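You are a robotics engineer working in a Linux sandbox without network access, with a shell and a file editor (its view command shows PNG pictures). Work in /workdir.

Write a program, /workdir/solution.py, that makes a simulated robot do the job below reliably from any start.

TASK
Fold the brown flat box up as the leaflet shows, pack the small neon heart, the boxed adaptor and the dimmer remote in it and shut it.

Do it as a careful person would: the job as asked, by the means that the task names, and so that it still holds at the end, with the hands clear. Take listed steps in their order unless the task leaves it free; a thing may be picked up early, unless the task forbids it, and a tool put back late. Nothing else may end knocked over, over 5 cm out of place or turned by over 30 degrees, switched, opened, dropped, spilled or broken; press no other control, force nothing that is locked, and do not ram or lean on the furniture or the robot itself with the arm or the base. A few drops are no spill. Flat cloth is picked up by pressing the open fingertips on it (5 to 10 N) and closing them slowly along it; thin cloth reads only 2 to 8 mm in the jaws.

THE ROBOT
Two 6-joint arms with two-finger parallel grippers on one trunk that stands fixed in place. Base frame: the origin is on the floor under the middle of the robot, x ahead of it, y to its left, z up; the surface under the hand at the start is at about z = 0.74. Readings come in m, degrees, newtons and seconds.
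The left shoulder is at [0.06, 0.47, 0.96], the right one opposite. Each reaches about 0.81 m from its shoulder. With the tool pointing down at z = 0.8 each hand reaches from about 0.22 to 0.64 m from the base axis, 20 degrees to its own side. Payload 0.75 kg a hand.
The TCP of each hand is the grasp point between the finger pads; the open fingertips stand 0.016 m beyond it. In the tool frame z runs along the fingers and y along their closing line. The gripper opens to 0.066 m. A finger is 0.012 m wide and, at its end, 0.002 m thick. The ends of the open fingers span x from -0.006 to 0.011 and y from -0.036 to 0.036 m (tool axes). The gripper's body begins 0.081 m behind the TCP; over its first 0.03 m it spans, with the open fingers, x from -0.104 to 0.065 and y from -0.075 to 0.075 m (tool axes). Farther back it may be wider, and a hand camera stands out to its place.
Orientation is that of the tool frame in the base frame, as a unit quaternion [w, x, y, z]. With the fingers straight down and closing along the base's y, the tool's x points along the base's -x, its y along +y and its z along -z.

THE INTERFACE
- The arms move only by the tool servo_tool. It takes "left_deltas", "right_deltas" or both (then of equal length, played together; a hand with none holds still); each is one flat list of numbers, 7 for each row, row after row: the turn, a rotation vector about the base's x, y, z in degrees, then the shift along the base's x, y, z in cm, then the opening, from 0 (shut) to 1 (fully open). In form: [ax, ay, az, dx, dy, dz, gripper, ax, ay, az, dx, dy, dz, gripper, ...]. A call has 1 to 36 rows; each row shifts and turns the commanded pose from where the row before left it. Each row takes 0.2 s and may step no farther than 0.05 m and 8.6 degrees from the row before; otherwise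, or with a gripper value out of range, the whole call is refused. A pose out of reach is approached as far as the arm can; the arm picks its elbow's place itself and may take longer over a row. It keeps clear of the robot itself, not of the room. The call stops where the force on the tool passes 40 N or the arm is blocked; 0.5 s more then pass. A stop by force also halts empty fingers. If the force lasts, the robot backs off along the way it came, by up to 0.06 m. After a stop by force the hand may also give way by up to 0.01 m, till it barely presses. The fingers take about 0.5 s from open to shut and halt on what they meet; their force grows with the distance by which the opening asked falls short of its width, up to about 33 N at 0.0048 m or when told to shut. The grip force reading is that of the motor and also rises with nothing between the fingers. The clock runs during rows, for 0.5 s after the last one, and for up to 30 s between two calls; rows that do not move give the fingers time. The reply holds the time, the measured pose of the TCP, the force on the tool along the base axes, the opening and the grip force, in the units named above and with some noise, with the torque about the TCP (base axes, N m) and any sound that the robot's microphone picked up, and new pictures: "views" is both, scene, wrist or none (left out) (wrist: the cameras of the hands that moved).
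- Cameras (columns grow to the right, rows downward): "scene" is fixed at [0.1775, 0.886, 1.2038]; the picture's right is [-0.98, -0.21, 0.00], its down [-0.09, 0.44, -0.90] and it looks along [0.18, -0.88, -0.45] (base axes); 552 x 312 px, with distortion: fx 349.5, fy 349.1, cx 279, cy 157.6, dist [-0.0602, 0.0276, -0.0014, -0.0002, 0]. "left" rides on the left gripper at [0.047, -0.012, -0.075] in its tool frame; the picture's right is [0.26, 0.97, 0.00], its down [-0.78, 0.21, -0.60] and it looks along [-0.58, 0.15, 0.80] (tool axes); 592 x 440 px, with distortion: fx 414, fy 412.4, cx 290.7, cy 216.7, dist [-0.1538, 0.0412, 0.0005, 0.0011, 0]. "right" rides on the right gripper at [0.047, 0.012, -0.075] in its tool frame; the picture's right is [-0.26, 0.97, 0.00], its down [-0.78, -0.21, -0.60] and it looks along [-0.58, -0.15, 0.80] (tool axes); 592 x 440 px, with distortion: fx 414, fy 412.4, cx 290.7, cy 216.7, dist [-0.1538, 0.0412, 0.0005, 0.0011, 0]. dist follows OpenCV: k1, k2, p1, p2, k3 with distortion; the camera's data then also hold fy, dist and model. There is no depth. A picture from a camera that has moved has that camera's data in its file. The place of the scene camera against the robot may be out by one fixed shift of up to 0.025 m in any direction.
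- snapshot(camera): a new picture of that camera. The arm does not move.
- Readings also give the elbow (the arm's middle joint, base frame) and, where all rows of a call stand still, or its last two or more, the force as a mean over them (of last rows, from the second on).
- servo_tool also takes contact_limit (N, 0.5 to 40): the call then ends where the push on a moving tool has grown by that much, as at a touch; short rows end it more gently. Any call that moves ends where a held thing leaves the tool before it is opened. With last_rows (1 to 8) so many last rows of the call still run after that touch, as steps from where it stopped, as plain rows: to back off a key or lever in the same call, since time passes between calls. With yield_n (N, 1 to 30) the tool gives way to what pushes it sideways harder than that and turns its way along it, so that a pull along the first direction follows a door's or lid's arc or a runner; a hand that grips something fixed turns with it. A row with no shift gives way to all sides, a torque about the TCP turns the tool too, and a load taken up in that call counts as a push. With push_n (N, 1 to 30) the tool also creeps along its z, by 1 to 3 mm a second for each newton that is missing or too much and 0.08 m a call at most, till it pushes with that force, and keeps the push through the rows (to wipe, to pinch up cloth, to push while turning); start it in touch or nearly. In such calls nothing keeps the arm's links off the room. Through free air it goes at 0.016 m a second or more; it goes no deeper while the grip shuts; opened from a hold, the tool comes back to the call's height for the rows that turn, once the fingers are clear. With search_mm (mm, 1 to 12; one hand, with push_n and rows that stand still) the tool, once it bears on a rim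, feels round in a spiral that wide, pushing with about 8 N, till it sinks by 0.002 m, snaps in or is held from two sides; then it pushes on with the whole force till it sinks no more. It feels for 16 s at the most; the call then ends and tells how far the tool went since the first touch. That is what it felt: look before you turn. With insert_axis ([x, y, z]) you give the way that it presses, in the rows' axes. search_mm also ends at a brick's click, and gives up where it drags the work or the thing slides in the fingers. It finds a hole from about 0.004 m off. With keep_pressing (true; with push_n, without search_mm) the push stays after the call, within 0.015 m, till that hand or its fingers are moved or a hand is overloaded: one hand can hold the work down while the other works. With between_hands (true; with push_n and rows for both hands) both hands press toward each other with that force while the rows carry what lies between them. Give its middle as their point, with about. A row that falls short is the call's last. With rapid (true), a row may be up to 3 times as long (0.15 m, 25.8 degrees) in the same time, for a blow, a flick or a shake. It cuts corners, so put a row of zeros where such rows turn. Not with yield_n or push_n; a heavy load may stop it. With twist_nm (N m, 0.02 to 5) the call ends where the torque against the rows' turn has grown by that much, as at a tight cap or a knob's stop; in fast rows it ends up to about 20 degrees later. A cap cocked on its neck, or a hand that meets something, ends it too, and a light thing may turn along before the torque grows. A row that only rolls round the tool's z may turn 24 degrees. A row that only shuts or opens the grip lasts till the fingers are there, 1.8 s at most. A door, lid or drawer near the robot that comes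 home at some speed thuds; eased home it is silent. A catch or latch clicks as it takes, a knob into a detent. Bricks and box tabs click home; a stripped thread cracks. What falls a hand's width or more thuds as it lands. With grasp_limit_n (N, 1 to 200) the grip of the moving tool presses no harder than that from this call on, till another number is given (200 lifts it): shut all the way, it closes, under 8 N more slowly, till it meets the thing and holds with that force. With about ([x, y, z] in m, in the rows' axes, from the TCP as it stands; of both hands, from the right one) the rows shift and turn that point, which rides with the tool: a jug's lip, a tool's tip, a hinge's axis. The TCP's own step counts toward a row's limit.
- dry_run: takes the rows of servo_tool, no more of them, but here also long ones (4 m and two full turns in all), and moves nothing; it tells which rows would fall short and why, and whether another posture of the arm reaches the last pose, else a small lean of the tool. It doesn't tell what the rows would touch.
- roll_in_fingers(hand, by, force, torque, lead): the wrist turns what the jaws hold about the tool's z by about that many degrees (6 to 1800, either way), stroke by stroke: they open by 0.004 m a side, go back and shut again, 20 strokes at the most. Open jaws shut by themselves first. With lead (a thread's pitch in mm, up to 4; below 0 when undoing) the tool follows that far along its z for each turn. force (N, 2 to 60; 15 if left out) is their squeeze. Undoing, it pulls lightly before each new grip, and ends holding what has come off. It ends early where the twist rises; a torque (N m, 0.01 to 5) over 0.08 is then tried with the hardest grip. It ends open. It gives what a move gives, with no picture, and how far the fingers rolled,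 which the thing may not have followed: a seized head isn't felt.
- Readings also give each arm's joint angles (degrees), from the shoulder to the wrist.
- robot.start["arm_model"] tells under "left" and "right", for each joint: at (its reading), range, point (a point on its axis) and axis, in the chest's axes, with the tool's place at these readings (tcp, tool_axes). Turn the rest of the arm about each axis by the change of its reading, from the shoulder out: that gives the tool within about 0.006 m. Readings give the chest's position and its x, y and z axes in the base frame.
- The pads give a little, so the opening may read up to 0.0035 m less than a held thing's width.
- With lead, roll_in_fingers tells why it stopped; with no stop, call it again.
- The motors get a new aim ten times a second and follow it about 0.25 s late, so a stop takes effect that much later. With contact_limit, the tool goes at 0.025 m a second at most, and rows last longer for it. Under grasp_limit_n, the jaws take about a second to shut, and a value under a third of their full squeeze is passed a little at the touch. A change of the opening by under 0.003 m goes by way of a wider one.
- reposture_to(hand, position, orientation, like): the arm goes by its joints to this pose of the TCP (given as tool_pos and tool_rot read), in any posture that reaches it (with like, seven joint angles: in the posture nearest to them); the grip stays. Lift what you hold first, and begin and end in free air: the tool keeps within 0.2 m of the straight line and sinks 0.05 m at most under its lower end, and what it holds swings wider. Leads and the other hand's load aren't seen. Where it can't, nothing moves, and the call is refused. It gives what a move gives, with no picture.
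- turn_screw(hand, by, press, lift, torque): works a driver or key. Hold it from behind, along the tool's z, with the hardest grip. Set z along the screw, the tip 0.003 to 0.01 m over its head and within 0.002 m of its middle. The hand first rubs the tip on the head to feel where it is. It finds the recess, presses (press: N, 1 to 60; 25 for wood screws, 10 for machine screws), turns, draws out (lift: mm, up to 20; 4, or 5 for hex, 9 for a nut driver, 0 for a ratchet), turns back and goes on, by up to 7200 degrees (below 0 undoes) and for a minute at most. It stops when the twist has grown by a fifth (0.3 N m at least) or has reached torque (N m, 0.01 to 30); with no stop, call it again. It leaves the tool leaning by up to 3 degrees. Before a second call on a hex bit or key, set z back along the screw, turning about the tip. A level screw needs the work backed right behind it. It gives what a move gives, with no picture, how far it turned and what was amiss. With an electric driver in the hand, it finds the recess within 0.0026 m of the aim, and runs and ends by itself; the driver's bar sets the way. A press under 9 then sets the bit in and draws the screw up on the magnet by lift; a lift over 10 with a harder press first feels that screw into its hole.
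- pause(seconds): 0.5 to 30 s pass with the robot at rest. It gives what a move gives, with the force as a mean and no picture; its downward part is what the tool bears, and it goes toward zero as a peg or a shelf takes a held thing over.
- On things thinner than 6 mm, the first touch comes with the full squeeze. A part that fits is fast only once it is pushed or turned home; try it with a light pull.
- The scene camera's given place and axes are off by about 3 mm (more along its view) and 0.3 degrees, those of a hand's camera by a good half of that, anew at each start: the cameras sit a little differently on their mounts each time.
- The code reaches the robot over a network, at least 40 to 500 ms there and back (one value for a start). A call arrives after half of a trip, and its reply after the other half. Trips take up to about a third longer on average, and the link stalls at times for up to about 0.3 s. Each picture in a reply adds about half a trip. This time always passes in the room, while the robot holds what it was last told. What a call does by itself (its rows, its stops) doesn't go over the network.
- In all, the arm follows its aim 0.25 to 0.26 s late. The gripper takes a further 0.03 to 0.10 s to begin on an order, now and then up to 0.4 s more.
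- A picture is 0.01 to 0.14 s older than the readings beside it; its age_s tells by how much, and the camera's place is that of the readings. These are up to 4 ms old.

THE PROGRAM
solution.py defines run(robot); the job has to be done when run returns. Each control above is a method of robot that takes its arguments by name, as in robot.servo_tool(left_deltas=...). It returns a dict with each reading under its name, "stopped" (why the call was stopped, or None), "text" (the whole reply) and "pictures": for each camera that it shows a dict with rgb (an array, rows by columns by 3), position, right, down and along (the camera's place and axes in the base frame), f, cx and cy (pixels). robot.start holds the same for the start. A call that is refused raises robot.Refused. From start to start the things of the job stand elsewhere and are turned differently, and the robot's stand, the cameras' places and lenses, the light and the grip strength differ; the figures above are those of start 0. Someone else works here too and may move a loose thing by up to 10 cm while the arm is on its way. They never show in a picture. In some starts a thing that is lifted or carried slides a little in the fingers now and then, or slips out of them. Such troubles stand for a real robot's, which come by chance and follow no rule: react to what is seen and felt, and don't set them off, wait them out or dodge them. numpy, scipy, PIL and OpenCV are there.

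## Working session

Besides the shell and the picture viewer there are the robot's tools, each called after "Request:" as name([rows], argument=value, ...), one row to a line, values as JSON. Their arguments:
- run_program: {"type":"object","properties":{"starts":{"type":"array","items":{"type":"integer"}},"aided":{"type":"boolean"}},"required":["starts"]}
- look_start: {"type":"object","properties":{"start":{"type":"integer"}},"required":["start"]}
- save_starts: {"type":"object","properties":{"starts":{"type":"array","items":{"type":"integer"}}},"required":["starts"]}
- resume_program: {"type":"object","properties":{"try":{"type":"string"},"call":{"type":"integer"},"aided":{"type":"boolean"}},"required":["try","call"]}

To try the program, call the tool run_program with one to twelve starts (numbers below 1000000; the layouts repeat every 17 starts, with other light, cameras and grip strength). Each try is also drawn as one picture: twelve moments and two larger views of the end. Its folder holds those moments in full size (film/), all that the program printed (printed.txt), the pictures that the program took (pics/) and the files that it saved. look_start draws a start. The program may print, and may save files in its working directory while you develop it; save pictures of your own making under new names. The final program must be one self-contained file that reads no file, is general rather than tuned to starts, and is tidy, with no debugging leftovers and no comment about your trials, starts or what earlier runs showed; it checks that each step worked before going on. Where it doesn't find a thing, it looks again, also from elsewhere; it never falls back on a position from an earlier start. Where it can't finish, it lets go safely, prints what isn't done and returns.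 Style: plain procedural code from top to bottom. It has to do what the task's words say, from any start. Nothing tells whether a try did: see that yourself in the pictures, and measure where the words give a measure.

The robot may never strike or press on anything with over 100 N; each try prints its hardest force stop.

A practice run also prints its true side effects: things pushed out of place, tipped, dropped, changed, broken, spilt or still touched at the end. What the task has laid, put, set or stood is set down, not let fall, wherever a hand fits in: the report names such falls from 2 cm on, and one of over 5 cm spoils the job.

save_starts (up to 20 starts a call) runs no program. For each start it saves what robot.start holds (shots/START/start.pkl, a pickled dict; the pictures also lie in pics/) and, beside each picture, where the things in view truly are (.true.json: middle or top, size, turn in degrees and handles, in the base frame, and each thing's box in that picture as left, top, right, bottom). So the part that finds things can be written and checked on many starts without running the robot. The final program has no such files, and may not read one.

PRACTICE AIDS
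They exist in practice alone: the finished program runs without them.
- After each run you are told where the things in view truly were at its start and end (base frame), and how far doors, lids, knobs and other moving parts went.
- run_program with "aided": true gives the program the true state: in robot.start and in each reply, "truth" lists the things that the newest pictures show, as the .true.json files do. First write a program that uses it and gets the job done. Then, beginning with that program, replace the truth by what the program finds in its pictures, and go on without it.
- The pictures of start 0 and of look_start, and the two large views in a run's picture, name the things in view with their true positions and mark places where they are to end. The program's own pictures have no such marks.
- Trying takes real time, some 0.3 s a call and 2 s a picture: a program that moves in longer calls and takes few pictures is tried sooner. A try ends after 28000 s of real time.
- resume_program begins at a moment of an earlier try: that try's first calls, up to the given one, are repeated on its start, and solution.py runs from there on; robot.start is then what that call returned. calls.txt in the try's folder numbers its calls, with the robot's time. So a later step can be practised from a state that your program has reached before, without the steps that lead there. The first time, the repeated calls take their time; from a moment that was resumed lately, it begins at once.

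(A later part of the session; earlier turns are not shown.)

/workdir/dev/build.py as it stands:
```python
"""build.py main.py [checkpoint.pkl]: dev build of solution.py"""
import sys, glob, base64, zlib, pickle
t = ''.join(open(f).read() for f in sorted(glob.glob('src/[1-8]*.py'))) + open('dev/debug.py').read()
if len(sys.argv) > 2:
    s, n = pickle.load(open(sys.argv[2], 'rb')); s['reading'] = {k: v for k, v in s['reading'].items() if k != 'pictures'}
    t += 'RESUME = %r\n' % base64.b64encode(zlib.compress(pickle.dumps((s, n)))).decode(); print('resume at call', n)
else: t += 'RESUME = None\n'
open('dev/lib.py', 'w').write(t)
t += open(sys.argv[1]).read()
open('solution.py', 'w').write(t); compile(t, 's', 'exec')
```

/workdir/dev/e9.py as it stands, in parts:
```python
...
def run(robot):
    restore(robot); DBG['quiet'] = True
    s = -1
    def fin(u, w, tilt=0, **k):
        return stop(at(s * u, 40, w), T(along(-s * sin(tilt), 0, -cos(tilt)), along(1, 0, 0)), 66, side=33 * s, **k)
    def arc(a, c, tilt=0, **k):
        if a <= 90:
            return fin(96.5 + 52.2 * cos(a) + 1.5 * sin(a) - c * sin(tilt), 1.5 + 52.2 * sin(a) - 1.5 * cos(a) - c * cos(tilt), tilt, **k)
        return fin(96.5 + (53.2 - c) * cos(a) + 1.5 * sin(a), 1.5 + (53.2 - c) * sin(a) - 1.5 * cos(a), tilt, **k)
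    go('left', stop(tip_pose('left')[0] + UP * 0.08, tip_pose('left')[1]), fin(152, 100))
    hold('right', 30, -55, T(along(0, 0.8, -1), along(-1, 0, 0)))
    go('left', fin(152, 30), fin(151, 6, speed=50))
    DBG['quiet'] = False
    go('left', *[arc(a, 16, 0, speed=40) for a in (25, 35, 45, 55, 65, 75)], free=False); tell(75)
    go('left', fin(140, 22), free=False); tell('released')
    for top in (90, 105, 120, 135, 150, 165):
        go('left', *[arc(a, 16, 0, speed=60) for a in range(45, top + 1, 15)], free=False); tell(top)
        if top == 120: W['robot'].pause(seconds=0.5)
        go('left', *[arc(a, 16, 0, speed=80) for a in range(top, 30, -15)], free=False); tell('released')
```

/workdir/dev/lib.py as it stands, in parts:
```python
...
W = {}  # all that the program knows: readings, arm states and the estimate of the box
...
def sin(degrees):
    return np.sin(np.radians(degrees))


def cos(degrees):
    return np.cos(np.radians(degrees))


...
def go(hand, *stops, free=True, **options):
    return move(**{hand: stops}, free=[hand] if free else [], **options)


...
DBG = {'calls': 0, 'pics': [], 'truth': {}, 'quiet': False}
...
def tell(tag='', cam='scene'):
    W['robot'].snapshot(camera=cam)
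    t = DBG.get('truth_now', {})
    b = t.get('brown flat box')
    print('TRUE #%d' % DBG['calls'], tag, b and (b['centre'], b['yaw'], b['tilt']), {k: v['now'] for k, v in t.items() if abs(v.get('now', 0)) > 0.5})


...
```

Request:
resume_program(try="023_start4", call=95, aided=true)

```text
start 4: the program ran to its end; ended at 175 s after 34 calls; force stops 0; side effects: order box is still touched; picture: runs/024_start4/film.png
truly, at the start (base frame, m): brown flat box middle [0.391, 0.135, 0.741], turned -10.0 degrees; small neon heart middle [0.578, -0.184, 0.749], turned 95.0 degrees; brown flat box inside top [0.391, 0.137, 0.743], turned -10.0 degrees; boxed adaptor middle [0.445, -0.15, 0.752], turned -106.0 degrees; dimmer remote middle [0.322, -0.143, 0.748], turned -102.0 degrees; slotted deck middle [0.475, -0.35, 0.773], turned -90.0 degrees; brown flat box left side middle [0.27, 0.156, 0.741], turned to 0.0 degrees (shut 90.0, open 0.0); pink light bar middle [0.34, -0.355, 0.749], turned -90.0 degrees; deck rest middle [0.475, -0.35, 0.75], turned -90.0 degrees; brown flat box left front ear middle [0.252, 0.05, 0.741], turned to -0.0 degrees (shut 90.0, open 0.0); brown flat box front wall middle [0.373, 0.028, 0.741], turned to -0.0 degrees (shut 90.0, open 0.0); green light bar middle [0.295, -0.355, 0.749], turned -90.0 degrees; brown flat box wall top middle [0.368, -0.001, 0.741], turned to -0.0 degrees (shut 90.0, open 0.0); brown flat box left back ear middle [0.288, 0.262, 0.741], turned to 0.0 degrees (shut 90.0, open 0.0); brown flat box back wall middle [0.409, 0.242, 0.741], turned to -0.0 degrees (shut 90.0, open 0.0); blue light bar middle [0.25, -0.355, 0.749], turned -90.0 degrees
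truly, at the end (base frame, m): brown flat box middle [0.38, 0.147, 0.741], turned -9.0 degrees; small neon heart middle [0.578, -0.184, 0.749], turned 95.0 degrees; brown flat box inside top [0.38, 0.148, 0.743], turned -9.0 degrees; boxed adaptor middle [0.445, -0.15, 0.752], turned -106.0 degrees; dimmer remote middle [0.322, -0.143, 0.748], turned -102.0 degrees; brown flat box left side middle [0.279, 0.162, 0.768], turned to 77.7 degrees (shut 90.0, open 0.0); brown flat box front wall middle [0.363, 0.04, 0.742], turned to 0.1 degrees (shut 90.0, open 0.0); brown flat box left back ear middle [0.291, 0.269, 0.766], turned to -9.5 degrees (shut 90.0, open 0.0); brown flat box wall top middle [0.359, 0.01, 0.742], turned to -0.1 degrees (shut 90.0, open 0.0); brown flat box right front ear middle [0.484, 0.022, 0.749], turned to 0.1 degrees (shut 90.0, open 0.0); brown flat box inner wall middle [0.354, -0.019, 0.742], turned to -0.0 degrees (shut 90.0, open 0.0); brown flat box right side middle [0.501, 0.128, 0.749], turned to 15.6 degrees (shut 90.0, open 0.0); brown flat box left front ear middle [0.258, 0.057, 0.766], turned to -9.5 degrees (shut 90.0, open 0.0); brown flat box back wall middle [0.396, 0.254, 0.742], turned to 0.1 degrees (shut 90.0, open 0.0); brown flat box left lid wing middle [0.302, 0.376, 0.742], turned to 0.1 degrees (shut 90.0, open 0.0); brown flat box right back ear middle [0.517, 0.234, 0.749], turned to 0.2 degrees (shut 90.0, open 0.0)
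truly, parts that move: brown flat box left side turns from 90 (shut) to 0 (open) degrees: 0 at the start, 0 to 143.9 on the way, 77.7 at the end; brown flat box left front ear turns from 90 (shut) to 0 (open) degrees: -0 at the start, -17.5 to -0 on the way, -9.5 at the end; brown flat box front wall turns from 90 (shut) to 0 (open) degrees: -0 at the start, -0 to 0.3 on the way, 0.1 at the end; brown flat box wall top turns from 90 (shut) to 0 (open) degrees: -0 at the start, -0.1 to -0 on the way, -0.1 at the end; brown flat box left back ear turns from 90 (shut) to 0 (open) degrees: 0 at the start, -17.4 to 0.1 on the way, -9.5 at the end; brown flat box back wall turns from 90 (shut) to 0 (open) degrees: -0 at the start, -0 to 0.2 on the way, 0.1 at the end; brown flat box inner wall turns from 90 (shut) to 0 (open) degrees: -0 at the start, -0 to -0 on the way, -0 at the end; brown flat box right front ear turns from 90 (shut) to 0 (open) degrees: -0 at the start, -0 to 0.1 on the way, 0.1 at the end
#101 t141 l [-89.9  36.6  34.4] e[-11.4  -3.4  -1.1] F[-10.   4.   5.] w66.0
TRUE #102 75 ([0.379, 0.147, 0.741], -9.0, 0) {'side-': 56.7, 'side+': 15.7}
#103 t143 l [-105.5   38.5   25. ] e[ 1.5 -1.5  3. ] F[ 2. -1. -3.] w66.0
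TRUE #104 released ([0.379, 0.147, 0.741], -9.0, 0) {'side-': 31.2, 'side+': 15.7}
#105 t145 l [-73.1  35.7  36.6] e[-8.1 -4.3 -1.1] F[-7.  2.  3.] w66.0
TRUE #106 90 ([0.38, 0.147, 0.741], -9.0, 0) {'side-': 75.6, 'side+': 15.7}
#107 t147 l [-100.7   39.7   21.6] e[ 0.8 -0.3  0.3] F[1. 1. 2.] w66.0
TRUE #108 released ([0.38, 0.147, 0.741], -9.0, 0) {'side-': 38.2, 'side+': 15.7}
#109 t149 l [-61.2  36.5  36.5] e[-5.9 -3.5 -1.3] F[-7.  1.  2.] w66.0
TRUE #110 105 ([0.38, 0.147, 0.741], -9.0, 0) {'side-': 89.7, 'side+': 15.7}
#111 t151 l [-100.7   38.4   22. ] e[ 0.8 -1.6  0.6] F[ 1. -0.  2.] w66.0
TRUE #112 released ([0.38, 0.147, 0.741], -9.0, 0) {'side-': 44.6, 'side+': 15.7}
#113 t154 l [-53.6  36.6  33.4] e[-7.4 -3.4 -1. ] F[-7.  2.  3.] w66.0
TRUE #114 120 ([0.38, 0.147, 0.741], -9.0, 0) {'side-': 102.5, 'side+': 15.6}
#116 t157 l [-101.3   39.    22.4] e[ 0.2 -1.   1.1] F[ 0. -1.  1.] w66.0
TRUE #117 released ([0.38, 0.147, 0.741], -9.0, 0) {'side-': 54.2, 'side+': 15.6}
#118 t160 l [-40.9  36.4  29. ] e[-2.7 -3.6  0.1] F[-5.  1.  4.] w66.0
TRUE #119 135 ([0.38, 0.147, 0.741], -9.0, 0) {'side-': 126.3, 'side+': 15.6}
#120 t163 l [-99.9  38.5  21.6] e[ 1.6 -1.5  0.3] F[0. 0. 2.] w66.0
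TRUE #121 released ([0.38, 0.147, 0.741], -9.0, 0) {'side-': 64.2, 'side+': 15.6}
#122 t166 l [-36.8  35.9  22.8] e[-4.8 -4.1  1.4] F[-7.  3. 12.] w66.0
TRUE #123 150 ([0.38, 0.147, 0.741], -9.0, 0) {'side-': 137.6, 'back ear-': -4.7, 'side+': 15.6, 'front ear-': -4.7}
#124 t168 l [-100.7   38.7   22.8] e[ 0.8 -1.3  1.5] F[ 1. -0.  1.] w66.0
TRUE #125 released ([0.38, 0.147, 0.741], -9.0, 0) {'side-': 71.4, 'side+': 15.6}
#126 t172 l [-34.4  35.7  20.5] e[-6.5 -4.3  8. ] F[-11.   5.  24.] w66.0
TRUE #127 165 ([0.38, 0.147, 0.741], -9.0, 0) {'side-': 143.9, 'back ear-': -17.4, 'side+': 15.6, 'front ear-': -17.5}
#128 t174 l [-101.9   39.4   22.4] e[-0.4 -0.6  1.1] F[1. 0. 2.] w66.0
TRUE #129 released ([0.38, 0.147, 0.741], -9.0, 0) {'side-': 77.7, 'back ear-': -9.5, 'side+': 15.6, 'front ear-': -9.5}
```

```bash
cd /workdir
python3 - <<'EOF'
s=open('dev/e9.py').read()
s=s[:s.index("    go('left', *[arc(a, 16, 0, speed=40)")]+'''    go('left', *[arc(a, 16, 0, speed=40) for a in (25, 35, 45, 55, 65, 75)], free=False)
    for top, secs in ((125, 0), (125, 0), (125, 4), (125, 10), (125, 25)):
        go('left', *[arc(a, 16, 0, speed=80) for a in range(50, top + 1, 15)], free=False); tell(top)
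        if secs: W['reading'] = W['robot'].pause(seconds=secs); tell('after %d s %s' % (secs, W['reading']['left_force']))
        DBG['quiet'] = True; go('left', *[arc(a, 16, 0, speed=100) for a in range(top, 30, -15)], free=False); tell('released'); DBG['quiet'] = False
    W['robot'].pause(seconds=20); tell('20 s later')
'''
open('dev/e9.py','w').write(s)
EOF
python3 dev/build.py dev/e9.py runs/023_start4/ck_pre.pkl
```

```text
resume at call 95
```

Request:
resume_program(try="023_start4", call=95, aided=true)

```text
start 4: the program ran to its end; ended at 227 s after 34 calls; force stops 0; side effects: order box is still touched; picture: runs/025_start4/film.png
truly, at the start (base frame, m): brown flat box middle [0.391, 0.135, 0.741], turned -10.0 degrees; small neon heart middle [0.578, -0.184, 0.749], turned 95.0 degrees; brown flat box inside top [0.391, 0.137, 0.743], turned -10.0 degrees; boxed adaptor middle [0.445, -0.15, 0.752], turned -106.0 degrees; dimmer remote middle [0.322, -0.143, 0.748], turned -102.0 degrees; slotted deck middle [0.475, -0.35, 0.773], turned -90.0 degrees; brown flat box left side middle [0.27, 0.156, 0.741], turned to 0.0 degrees (shut 90.0, open 0.0); pink light bar middle [0.34, -0.355, 0.749], turned -90.0 degrees; deck rest middle [0.475, -0.35, 0.75], turned -90.0 degrees; brown flat box left front ear middle [0.252, 0.05, 0.741], turned to -0.0 degrees (shut 90.0, open 0.0); brown flat box front wall middle [0.373, 0.028, 0.741], turned to -0.0 degrees (shut 90.0, open 0.0); green light bar middle [0.295, -0.355, 0.749], turned -90.0 degrees; brown flat box wall top middle [0.368, -0.001, 0.741], turned to -0.0 degrees (shut 90.0, open 0.0); brown flat box left back ear middle [0.288, 0.262, 0.741], turned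 to 0.0 degrees (shut 90.0, open 0.0); brown flat box back wall middle [0.409, 0.242, 0.741], turned to -0.0 degrees (shut 90.0, open 0.0); blue light bar middle [0.25, -0.355, 0.749], turned -90.0 degrees
truly, at the end (base frame, m): brown flat box middle [0.38, 0.147, 0.741], turned -9.0 degrees; small neon heart middle [0.578, -0.184, 0.749], turned 95.0 degrees; brown flat box inside top [0.38, 0.148, 0.743], turned -9.0 degrees; boxed adaptor middle [0.445, -0.15, 0.752], turned -106.0 degrees; dimmer remote middle [0.322, -0.143, 0.748], turned -102.0 degrees; brown flat box left side middle [0.274, 0.163, 0.766], turned to 67.0 degrees (shut 90.0, open 0.0); brown flat box front wall middle [0.363, 0.04, 0.742], turned to 0.1 degrees (shut 90.0, open 0.0); brown flat box left back ear middle [0.291, 0.269, 0.766], turned to 0.1 degrees (shut 90.0, open 0.0); brown flat box wall top middle [0.359, 0.01, 0.742], turned to -0.1 degrees (shut 90.0, open 0.0); brown flat box right front ear middle [0.484, 0.022, 0.749], turned to 0.1 degrees (shut 90.0, open 0.0); brown flat box inner wall middle [0.354, -0.019, 0.742], turned to -0.0 degrees (shut 90.0, open 0.0); brown flat box right side middle [0.501, 0.128, 0.749], turned to 15.6 degrees (shut 90.0, open 0.0); brown flat box left front ear middle [0.258, 0.057, 0.766], turned to -0.0 degrees (shut 90.0, open 0.0); brown flat box back wall middle [0.397, 0.254, 0.741], turned to 0.0 degrees (shut 90.0, open 0.0); brown flat box left lid wing middle [0.302, 0.376, 0.742], turned to 0.1 degrees (shut 90.0, open 0.0); brown flat box right back ear middle [0.517, 0.234, 0.749], turned to 0.2 degrees (shut 90.0, open 0.0)
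truly, parts that move: brown flat box left side turns from 90 (shut) to 0 (open) degrees: 0 at the start, 0 to 114.1 on the way, 67 at the end; brown flat box left front ear turns from 90 (shut) to 0 (open) degrees: -0 at the start, -0 to -0 on the way, -0 at the end; brown flat box front wall turns from 90 (shut) to 0 (open) degrees: -0 at the start, -0 to 0.1 on the way, 0.1 at the end; brown flat box wall top turns from 90 (shut) to 0 (open) degrees: -0 at the start, -0.1 to -0 on the way, -0.1 at the end; brown flat box left back ear turns from 90 (shut) to 0 (open) degrees: 0 at the start, 0 to 0.1 on the way, 0.1 at the end; brown flat box back wall turns from 90 (shut) to 0 (open) degrees: -0 at the start, -0 to -0 on the way, 0 at the end; brown flat box right side turns from 90 (shut) to 0 (open) degrees: 15.7 at the start, 15.6 to 15.7 on the way, 15.6 at the end; brown flat box right back ear turns from 90 (shut) to 0 (open) degrees: 0.2 at the start, 0.2 to 0.2 on the way, 0.2 at the end
#101 t141 l [-90.   36.8  34.3] e[-11.5  -3.2  -1.2] F[-11.   4.   5.] w66.0
#102 t144 l [-50.   36.4  32.7] e[-6.6 -3.6 -0.2] F[-7.  3.  4.] w66.0
TRUE #103 125 ([0.379, 0.147, 0.741], -9.0, 0) {'side-': 109.3, 'side+': 15.7}
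TRUE #105 released ([0.379, 0.147, 0.741], -9.0, 0) {'side-': 55.1, 'side+': 15.7}
#106 t148 l [-49.4  37.5  32.5] e[-6.  -2.5 -0.4] F[-6.  2.  4.] w66.0
TRUE #107 125 ([0.38, 0.147, 0.741], -9.0, 0) {'side-': 110.5, 'side+': 15.7}
TRUE #109 released ([0.38, 0.147, 0.741], -9.0, 0) {'side-': 58.4, 'side+': 15.7}
#110 t152 l [-48.8  36.9  32.1] e[-5.4 -3.1 -0.7] F[-6.  3.  5.] w66.0
TRUE #111 125 ([0.38, 0.147, 0.741], -9.0, 0) {'side-': 111.4, 'side+': 15.6}
TRUE #113 after 4 s [-5.1, 3.1, 2.5] ([0.38, 0.147, 0.741], -9.0, 0) {'side-': 112.9, 'side+': 15.6}
TRUE #115 released ([0.38, 0.147, 0.741], -9.0, 0) {'side-': 65.2, 'side+': 15.6}
#116 t162 l [-49.1  37.5  33.5] e[-5.7 -2.5  0.6] F[-6.  2.  3.] w66.0
TRUE #117 125 ([0.38, 0.147, 0.741], -9.0, 0) {'side-': 110.1, 'side+': 15.6}
TRUE #119 after 10 s [-4.7, 1.9, 1.9] ([0.38, 0.147, 0.741], -9.0, 0) {'side-': 112.6, 'side+': 15.6}
TRUE #121 released ([0.38, 0.147, 0.741], -9.0, 0) {'side-': 65.8, 'side+': 15.6}
#122 t177 l [-48.9  36.2  32.8] e[-5.5 -3.8 -0. ] F[-6.  1.  4.] w66.0
TRUE #123 125 ([0.38, 0.147, 0.741], -9.0, 0) {'side-': 110.8, 'side+': 15.6}
TRUE #125 after 25 s [-3.7, 1.2, 2.7] ([0.38, 0.147, 0.741], -9.0, 0) {'side-': 114.1, 'side+': 15.6}
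TRUE #127 released ([0.38, 0.147, 0.741], -9.0, 0) {'side-': 67.0, 'side+': 15.6}
TRUE #129 20 s later ([0.38, 0.147, 0.741], -9.0, 0) {'side-': 67.0, 'side+': 15.6}
```

```bash
cd /workdir
python3 - <<'EOF'
import json,glob,numpy as np
for s in range(17):
    T={}
    for f in glob.glob(f'shots/{s}/**/*.true.json',recursive=True):
        t=json.load(open(f)); t=t['things'] if isinstance(t,dict) else t
        for a in t: T[a['name']]=a
    b=T['brown flat box']; c,sn=np.cos(np.radians(b['yaw'])),np.sin(np.radians(b['yaw']))
    P=np.array([(150,-78),(148,-138),(148,138),(137,264),(76,333),(93,-193)]);P=np.r_[P,P*[-1,1]]/1000
    X=b['centre'][0]+P[:,0]*c-P[:,1]*sn; Y=b['centre'][1]+P[:,0]*sn+P[:,1]*c
    print(s,'x %.3f..%.3f y %.3f..%.3f'%(X.min(),X.max(),Y.min(),Y.max()),[(k,T[k]['centre'],T[k].get('yaw'),T[k].get('size')) for k in T if 'leaf' in k])
print(json.dumps([T[k] for k in T if 'flap' in k or 'inner' in k or k=='brown flat box'])[:1500])
EOF
```

```text
0 x 0.139..0.465 y -0.103..0.438 []
1 x 0.172..0.482 y -0.058..0.477 [('leaflet', [0.683, 0.296, 0.873], -94.0, [0.42, 0.193, 0.265])]
2 x 0.209..0.519 y -0.001..0.534 []
3 x 0.111..0.562 y -0.110..0.428 []
4 x 0.221..0.572 y -0.071..0.476 []
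5 x 0.127..0.594 y 0.011..0.536 []
6 x 0.262..0.576 y -0.042..0.494 []
7 x 0.367..0.681 y 0.023..0.559 []
8 x 0.279..0.624 y -0.116..0.430 []
9 x 0.141..0.552 y -0.126..0.426 []
10 x 0.209..0.541 y -0.089..0.454 []
11 x 0.110..0.420 y -0.019..0.516 []
12 x 0.157..0.576 y -0.069..0.481 []
13 x 0.091..0.539 y -0.050..0.490 []
14 x 0.205..0.550 y -0.125..0.421 []
15 x 0.173..0.547 y 0.052..0.603 []
16 x 0.193..0.511 y -0.065..0.473 []
[{"name": "brown flat box", "centre": [0.352, 0.135, 0.741], "size": [0.193, 0.163, 0.003], "yaw": -5.0, "tilt": 0, "foot_top_z": [0.74, 0.743], "box": [114, -23, 384, 141]}, {"name": "brown flat box inner wall", "centre": [0.337, -0.032, 0.741], "handles": [[0.336, -0.05, 0.741]], "moves": "turns", "axis": [-1.0, 0.09, 0.0], "pivot": [0.34, -0.006, 0.741], "now": -0.0, "shut_open": [90.0, 0.0], "box": [-9, -13, 58, 33]}]
```

```bash
cd /workdir; ls; wc -l src/*.py dev/*.py; ls runs | tail -30
```

```text
dev
pics
runs
shots
solution.py
src
start0
tmp
   40 src/10_head.py
   76 src/20_model.py
  198 src/30_arms.py
  141 src/40_see.py
   30 dev/base.py
   10 dev/build.py
   88 dev/debug.py
   15 dev/e1.py
   20 dev/e2.py
   19 dev/e3.py
   21 dev/e4.py
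   29 dev/e5.py
   50 dev/e6.py
   24 dev/e7.py
   35 dev/e8.py
   24 dev/e9.py
   78 dev/fit0.py
   34 dev/kin.py
  544 dev/lib.py
   12 dev/m.py
   13 dev/pv.py
   23 dev/rect.py
 1524 total
002_start7
003_start1
004_start4
005_start4
006_start4
007_start4
008_start4
009_start4
010_start4
011_start4
012_start4
013_start4
014_start4
015_start4
016_start4
017_start4
018_start4
019_start4
020_start10
020_start14
021_start4
022_start4
023_start4
024_start4
025_start4
```

```bash
cd /workdir; cat src/10_head.py src/20_model.py src/30_arms.py
```

```text
"""Fold a flat mailer box, pack three things in it and shut it."""
import cv2
import numpy as np
from scipy.ndimage import map_coordinates
from scipy.spatial.transform import Rotation

MM = 0.001
HANDS = ('left', 'right')
UP = np.array([0., 0., 1.])
W = {}  # all that the program knows: readings, arm states and the estimate of the box


class Trouble(Exception):
    """A step that cannot be done."""


def unit(v):
    v = np.asarray(v, float)
    return v / np.linalg.norm(v)


def turn(axis, degrees):
    return spin(unit(axis) * np.radians(degrees))


def spin(vector):
    return cv2.Rodrigues(np.asarray(vector, float))[0]


def unspin(matrix):
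    return Rotation.from_matrix(matrix).as_rotvec()


def sin(degrees):
    return np.sin(np.radians(degrees))


def cos(degrees):
    return np.cos(np.radians(degrees))


# ---------------------------------------------------------------- the box
# Box frame: origin on the table under the middle of the floor panel, v towards the lid, u across.
# Each panel: parent, a point on its crease, the crease's axis and the flat outline (mm).

CARD = 3.0
HALF_U, HALF_V, WALL = 96.5, 81.7, 53.0


def mirrored(half):
    return half + [(-u, v) for u, v in reversed(half)]


def make_panels():
    panels = {
        'floor': (None, (0, 0), (1, 0), mirrored([(96.5, -81.7), (96.5, 81.7)])),
        'front': ('floor', (0, -81.7), (-1, 0), mirrored([(96.5, -134.7), (96.5, -81.7)])),
        'top': ('front', (0, -134.7), (-1, 0), mirrored([(93.3, -141.6), (93.6, -134.7)])),
        'inner': ('top', (0, -141.6), (-1, 0), mirrored([
            (35.5, -192.8), (36.5, -195.8), (69, -195.8), (70, -192.8), (91, -192.8), (93.3, -141.6)])),
        'back': ('floor', (0, 81.7), (1, 0), mirrored([(96.5, 81.7), (96.5, 134.7)])),
        'lid': ('back', (0, 134.7), (1, 0), mirrored([(92.2, 134.7), (92.2, 287.5)])),
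        'flap': ('lid', (0, 287.5), (1, 0), mirrored([(87.5, 287.5), (75.6, 333)]))}
    ear = [(99, 78.3), (147.8, 78.3), (147.8, 118.5), (137.8, 138.4), (99, 138.4)]
    wing = [(92.2, 140), (97.9, 141.1), (113, 151.5), (126.3, 169.8), (137.1, 190.8), (137.1, 264), (92.2, 281.8)]
    side = [(96.5, -78.3), (149.7, -78.3), (149.7, 78.3), (96.5, 78.3)]
    for s, tag in ((1, '+'), (-1, '-')):
        panels['side' + tag] = ('floor', (96.5 * s, 0), (0, -s), [(u * s, v) for u, v in side][::s])
        panels['front ear' + tag] = ('side' + tag, (0, -78.3), (-1, 0), [(u * s, -v) for u, v in ear][::-s])
        panels['back ear' + tag] = ('side' + tag, (0, 78.3), (1, 0), [(u * s, v) for u, v in ear][::s])
        panels['wing' + tag] = ('lid', (92.2 * s, 0), (0, -s), [(u * s, v) for u, v in wing][::s])
    return panels


PANELS = make_panels()
CREASES = list(PANELS)[1:]
SLOTS = [[(u, -77.6), (u, -72.8), (u + 37, -72.8), (u + 37, -77.6)] for u in (34.8, -71.8)]

# Layout of the estimate: box x, y, yaw, table height; for each hand its joints' zero errors
# and its camera's mounting error; the creases' angles; the play of the arm in one picture.
BOX = slice(0, 4)
ZEROS = {'left': slice(4, 10), 'right': slice(16, 22)}
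MOUNT = {'left': slice(10, 16), 'right': slice(22, 28)}
ANGLE = {name: 28 + i for i, name in enumerate(CREASES)}
PLAY = slice(28 + len(CREASES), 34 + len(CREASES))
SIZE = PLAY.stop


def box_frame(x=None):
    x = W['x'] if x is None else x
    return np.array([x[0], x[1], x[3]]), spin([0, 0, x[2]])


def at(u, v, w):
    """The place in the room of a point given in mm in the box frame."""
    origin, axes = box_frame()
    return origin + axes @ np.array([u, v, w]) * MM


def along(u, v, w):
    """The direction in the room of a direction in the box frame."""
    return box_frame()[1] @ unit([u, v, w])


def panel_frames(x):
    """For each panel the rigid motion (matrix, shift) from flat coordinates (m) to the room."""
    origin, axes = box_frame(x)
    frames = {'floor': (axes, origin)}
    for name in CREASES:
        parent, point, axis, _ = PANELS[name]
        pivot = np.array([*point, CARD / 2]) * MM
        fold = spin(np.array([*axis, 0]) * x[ANGLE[name]])
        matrix, shift = frames[parent]
        frames[name] = (matrix @ fold, shift + matrix @ (pivot - fold @ pivot))
    return frames


# ---------------------------------------------------------------- the arms

JOINTS = [0, 1, 3, 4, 5, 6]
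OPENING = 0.066
TIP = np.array([0.005, 0., 0.0175])  # middle between the fingers' ends, in the tool frame
SAG = np.radians([0., -0.3, 1.0, 0., -0.45, 0.])  # how far the joints rest from their aim
STICK = np.radians([0.22, 0.8, 0.55, 0.1, 0.25, 0.35])  # how far they trail it through friction
STIFFNESS = np.degrees([1.5, 2.9, 2.3, 0.8, 2.2, 0.25])  # N m per radian


def read_pose(hand):
    reading = W['reading']
    w, x, y, z = reading[hand + '_tool_rot']
    return np.array(reading[hand + '_tool_pos']), Rotation.from_quat([x, y, z, w]).as_matrix()


def set_up_arms(start):
    chest, axes = np.array(start['chest position']), np.array(start['chest axes'])
    for hand in HANDS:
        model = start['arm_model'][hand]
        joint_axes = np.array(model['axis'])[JOINTS] @ axes
        W[hand] = {
            'home': np.radians(model['at'])[JOINTS], 'range': np.radians(model['range'])[JOINTS],
            'points': chest + np.array(model['point'])[JOINTS] @ axes,
            'axes': joint_axes / np.linalg.norm(joint_axes, axis=1)[:, None],
            'tcp': chest + np.array(model['tcp']) @ axes,
            'tool': Rotation.from_matrix((np.array(model['tool_axes']) @ axes).T).as_matrix(),
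            'aim': read_pose(hand), 'lead': np.zeros(6), 'grip': 1.0, 'press': np.zeros(3)}


def forward(hand, q):
    """The TCP's place, the tool's axes and the Jacobian at joint angles q."""
    arm = W[hand]
    matrix, shift, points, axes = np.eye(3), np.zeros(3), [], []
    for point, axis, angle in zip(arm['points'], arm['axes'], q - arm['home']):
        points.append(matrix @ point + shift)
        axes.append(matrix @ axis)
        step = spin(axes[-1] * angle)
        matrix, shift = step @ matrix, step @ (shift - points[-1]) + points[-1]
    tcp = matrix @ arm['tcp'] + shift
    return tcp, matrix @ arm['tool'], np.vstack([np.cross(axes, tcp - np.array(points)).T, np.array(axes).T])


def inverse(hand, tcp, axes, q):
    """Joint angles near q that reach a pose, and by how much (m) they miss it."""
    weight = np.array([1, 1, 1, 0.1, 0.1, 0.1])
    low, high = W[hand]['range'].T
    for _ in range(40):
        place, tool, jacobian = forward(hand, q)
        miss = np.r_[tcp - place, unspin(axes @ tool.T)] * weight
        if np.linalg.norm(miss) < 3e-5:
            break
        jacobian = jacobian * weight[:, None]
        step = np.linalg.solve(jacobian.T @ jacobian + 1e-5 * np.eye(6), jacobian.T @ miss)
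        q = np.clip(q + step * min(1, 0.3 / np.abs(step).max()), low + 0.02, high - 0.02)
    return q, np.linalg.norm(miss)


def motor_angles(hand):
    """The joint readings, refined with the finer reading of the tool's pose."""
    q = np.radians(W['reading'][hand + '_joint angles'])[JOINTS]
    place, tool, jacobian = forward(hand, q)
    tcp, axes = read_pose(hand)
    weight = np.array([1, 1, 1, 0.1, 0.1, 0.1])
    jacobian = jacobian * weight[:, None]
    miss = np.r_[tcp - place, unspin(axes @ tool.T)] * weight
    return q + np.linalg.solve(jacobian.T @ jacobian + 3e-3 * np.eye(6), jacobian.T @ miss)


def tip_point(side):
    """A point on the line between the fingers' ends, so many mm from its middle, in the tool frame."""
    return TIP + [0, side * MM, 0]


def tip_pose(hand, side=0):
    """Where the fingers' ends truly are, and the tool's true axes."""
    tcp, axes, _ = forward(hand, motor_angles(hand) + W['x'][ZEROS[hand]])
    return tcp + axes @ tip_point(side), axes


def width(hand):
    return W['reading'][hand + '_gripper_width']


def tool_axes(pointing, closing):
    """Tool axes with the fingers along 'pointing' and their closing line near 'closing'."""
    z = unit(pointing)
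    x = unit(np.cross(closing, z))
    return np.column_stack([x, np.cross(z, x), z])


def stop(place, axes, gap=None, speed=150, press=None, side=0):
    """One waypoint: the tips' place, the tool's axes, the opening (mm), the speed to it (mm/s),
    the force (N) with which the tips press there, and which point between the tips is meant."""
    return {'place': np.array(place), 'axes': axes, 'gap': gap, 'speed': speed, 'tip': tip_point(side),
            'press': np.zeros(3) if press is None else np.array(press)}


def plan(hand, stops):
    """Cut a path into rows: the motors' angles, the opening and the force for each."""
    arm = W[hand]
    zeros = W['x'][ZEROS[hand]]
    q = arm.get('goal', motor_angles(hand)) + zeros
    tcp, axes, _ = forward(hand, q)
    grip, press, rows = arm['grip'], arm['press'], []
    for point in stops:
        target, tip = point['place'], point['tip']
        place = tcp + axes @ tip
        swing = unspin(point['axes'] @ axes.T)
        new_grip = grip if point['gap'] is None else min(1.0, point['gap'] * MM / OPENING)
        pace = point['speed'] * MM * 0.2
        count = int(np.ceil(max(np.linalg.norm(target - place) / pace, np.linalg.norm(swing) / min(0.11, pace * 12),
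                                abs(new_grip - grip) / 0.5, np.linalg.norm(point['press'] - press) / 6, 0.5) - 1e-3))
        for t in np.arange(1, count + 1) / count:
            tool = spin(swing * t) @ axes
            q, miss = inverse(hand, place + (target - place) * t - tool @ tip, tool, q)
            if miss > 0.004:
                raise Trouble(f'the {hand} hand cannot reach {target.round(3)}')
            rows.append((q - zeros, grip + (new_grip - grip) * t, press + (point['press'] - press) * t, tip))
        tcp, axes, grip, press = target - point['axes'] @ tip, point['axes'], new_grip, point['press']
    return rows


def deltas(hand, rows):
    """Turn planned rows into servo_tool's rows, leading each joint by its sag and friction."""
    arm = W[hand]
    before, out = arm.get('goal', motor_angles(hand)), []
    for q, grip, press, tip in rows:
        arm['lead'] = np.clip(arm['lead'] + 6 * (q - before), -STICK, STICK)
        _, axes, jacobian = forward(hand, q)
        torques = jacobian.T @ np.r_[press, np.cross(axes @ tip, press)]
        tcp, axes, _ = forward(hand, q + arm['lead'] - SAG + torques / STIFFNESS)
        shift, swing = tcp - arm['aim'][0], unspin(axes @ arm['aim'][1].T)
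        part = min(1, 0.049 / max(np.linalg.norm(shift), 1e-9), np.radians(8.5) / max(np.linalg.norm(swing), 1e-9))
        arm['aim'] = (arm['aim'][0] + shift * part, spin(swing * part) @ arm['aim'][1])
        out += [*np.degrees(swing * part), *(shift * part * 100), grip]
        before = q
        arm.update(goal=q, grip=grip, press=press)
    return [float(value) for value in out]


def move(left=(), right=(), free=(), **options):
    """Play a path with one hand or both. The hands named in 'free' end in free air,
    so what they miss their goal by is taken as an error of the aim."""
    paths = {hand: plan(hand, stops) for hand, stops in zip(HANDS, (left, right)) if len(stops)}
    count = max(len(rows) for rows in paths.values())
    for first in range(0, count, 36):
        span = range(first, min(count, first + 36))
        rows = {hand + '_deltas': deltas(hand, [path[min(i, len(path) - 1)] for i in span])
                for hand, path in paths.items()}
        W['reading'] = W['robot'].servo_tool(**rows, **options)
        debug_call(paths)
        if W['reading']['stopped'] or 'out of reach' in W['reading']['text']:
            for hand in paths:
                W[hand].update(aim=read_pose(hand), goal=motor_angles(hand), lead=SAG.copy(), press=np.zeros(3))
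            return False
    for hand in free:
        learn_aim(hand)
    return True


def learn_aim(hand):
    arm = W[hand]
    q = motor_angles(hand)
    tcp, axes, _ = forward(hand, q + arm['lead'] - SAG)
    arm.update(aim=(tcp, axes), goal=q)


def go(hand, *stops, free=True, **options):
    return move(**{hand: stops}, free=[hand] if free else [], **options)


def settle(hand, point, within=1.5):
    """Go to a waypoint in free air and correct till the tips are within so many mm of it, sideways."""
    for _ in range(4):
        go(hand, point)
        place, axes = tip_pose(hand)
        if np.linalg.norm((place + axes @ (point['tip'] - TIP) - point['place'])[:2]) < within * MM:
            break


def stay(hand):
    """Let the next path begin where the hand has got to."""
    W[hand]['goal'] = motor_angles(hand)


def touched(hand, side, way, point, spread):
    """Correct the estimate: a fingertip touches a plane of the box frame, given by its normal and a point."""
    q = motor_angles(hand)
    tcp, axes, jacobian = forward(hand, q + W['x'][ZEROS[hand]])
    lever = axes @ tip_point(side)
    slope = np.zeros(SIZE)
    slope[ZEROS[hand]] = np.r_[way, np.cross(lever, way)] @ jacobian
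    slope[BOX] = -way[0], -way[1], -np.cross(tcp + lever - box_frame()[0], way)[2], -way[2]
    gain = W['P'] @ slope / (slope @ W['P'] @ slope + (spread * MM) ** 2)
    W['x'] = W['x'] + gain * (way @ (point - tcp - lever))
    W['P'] = W['P'] - np.outer(gain, slope @ W['P'])
```

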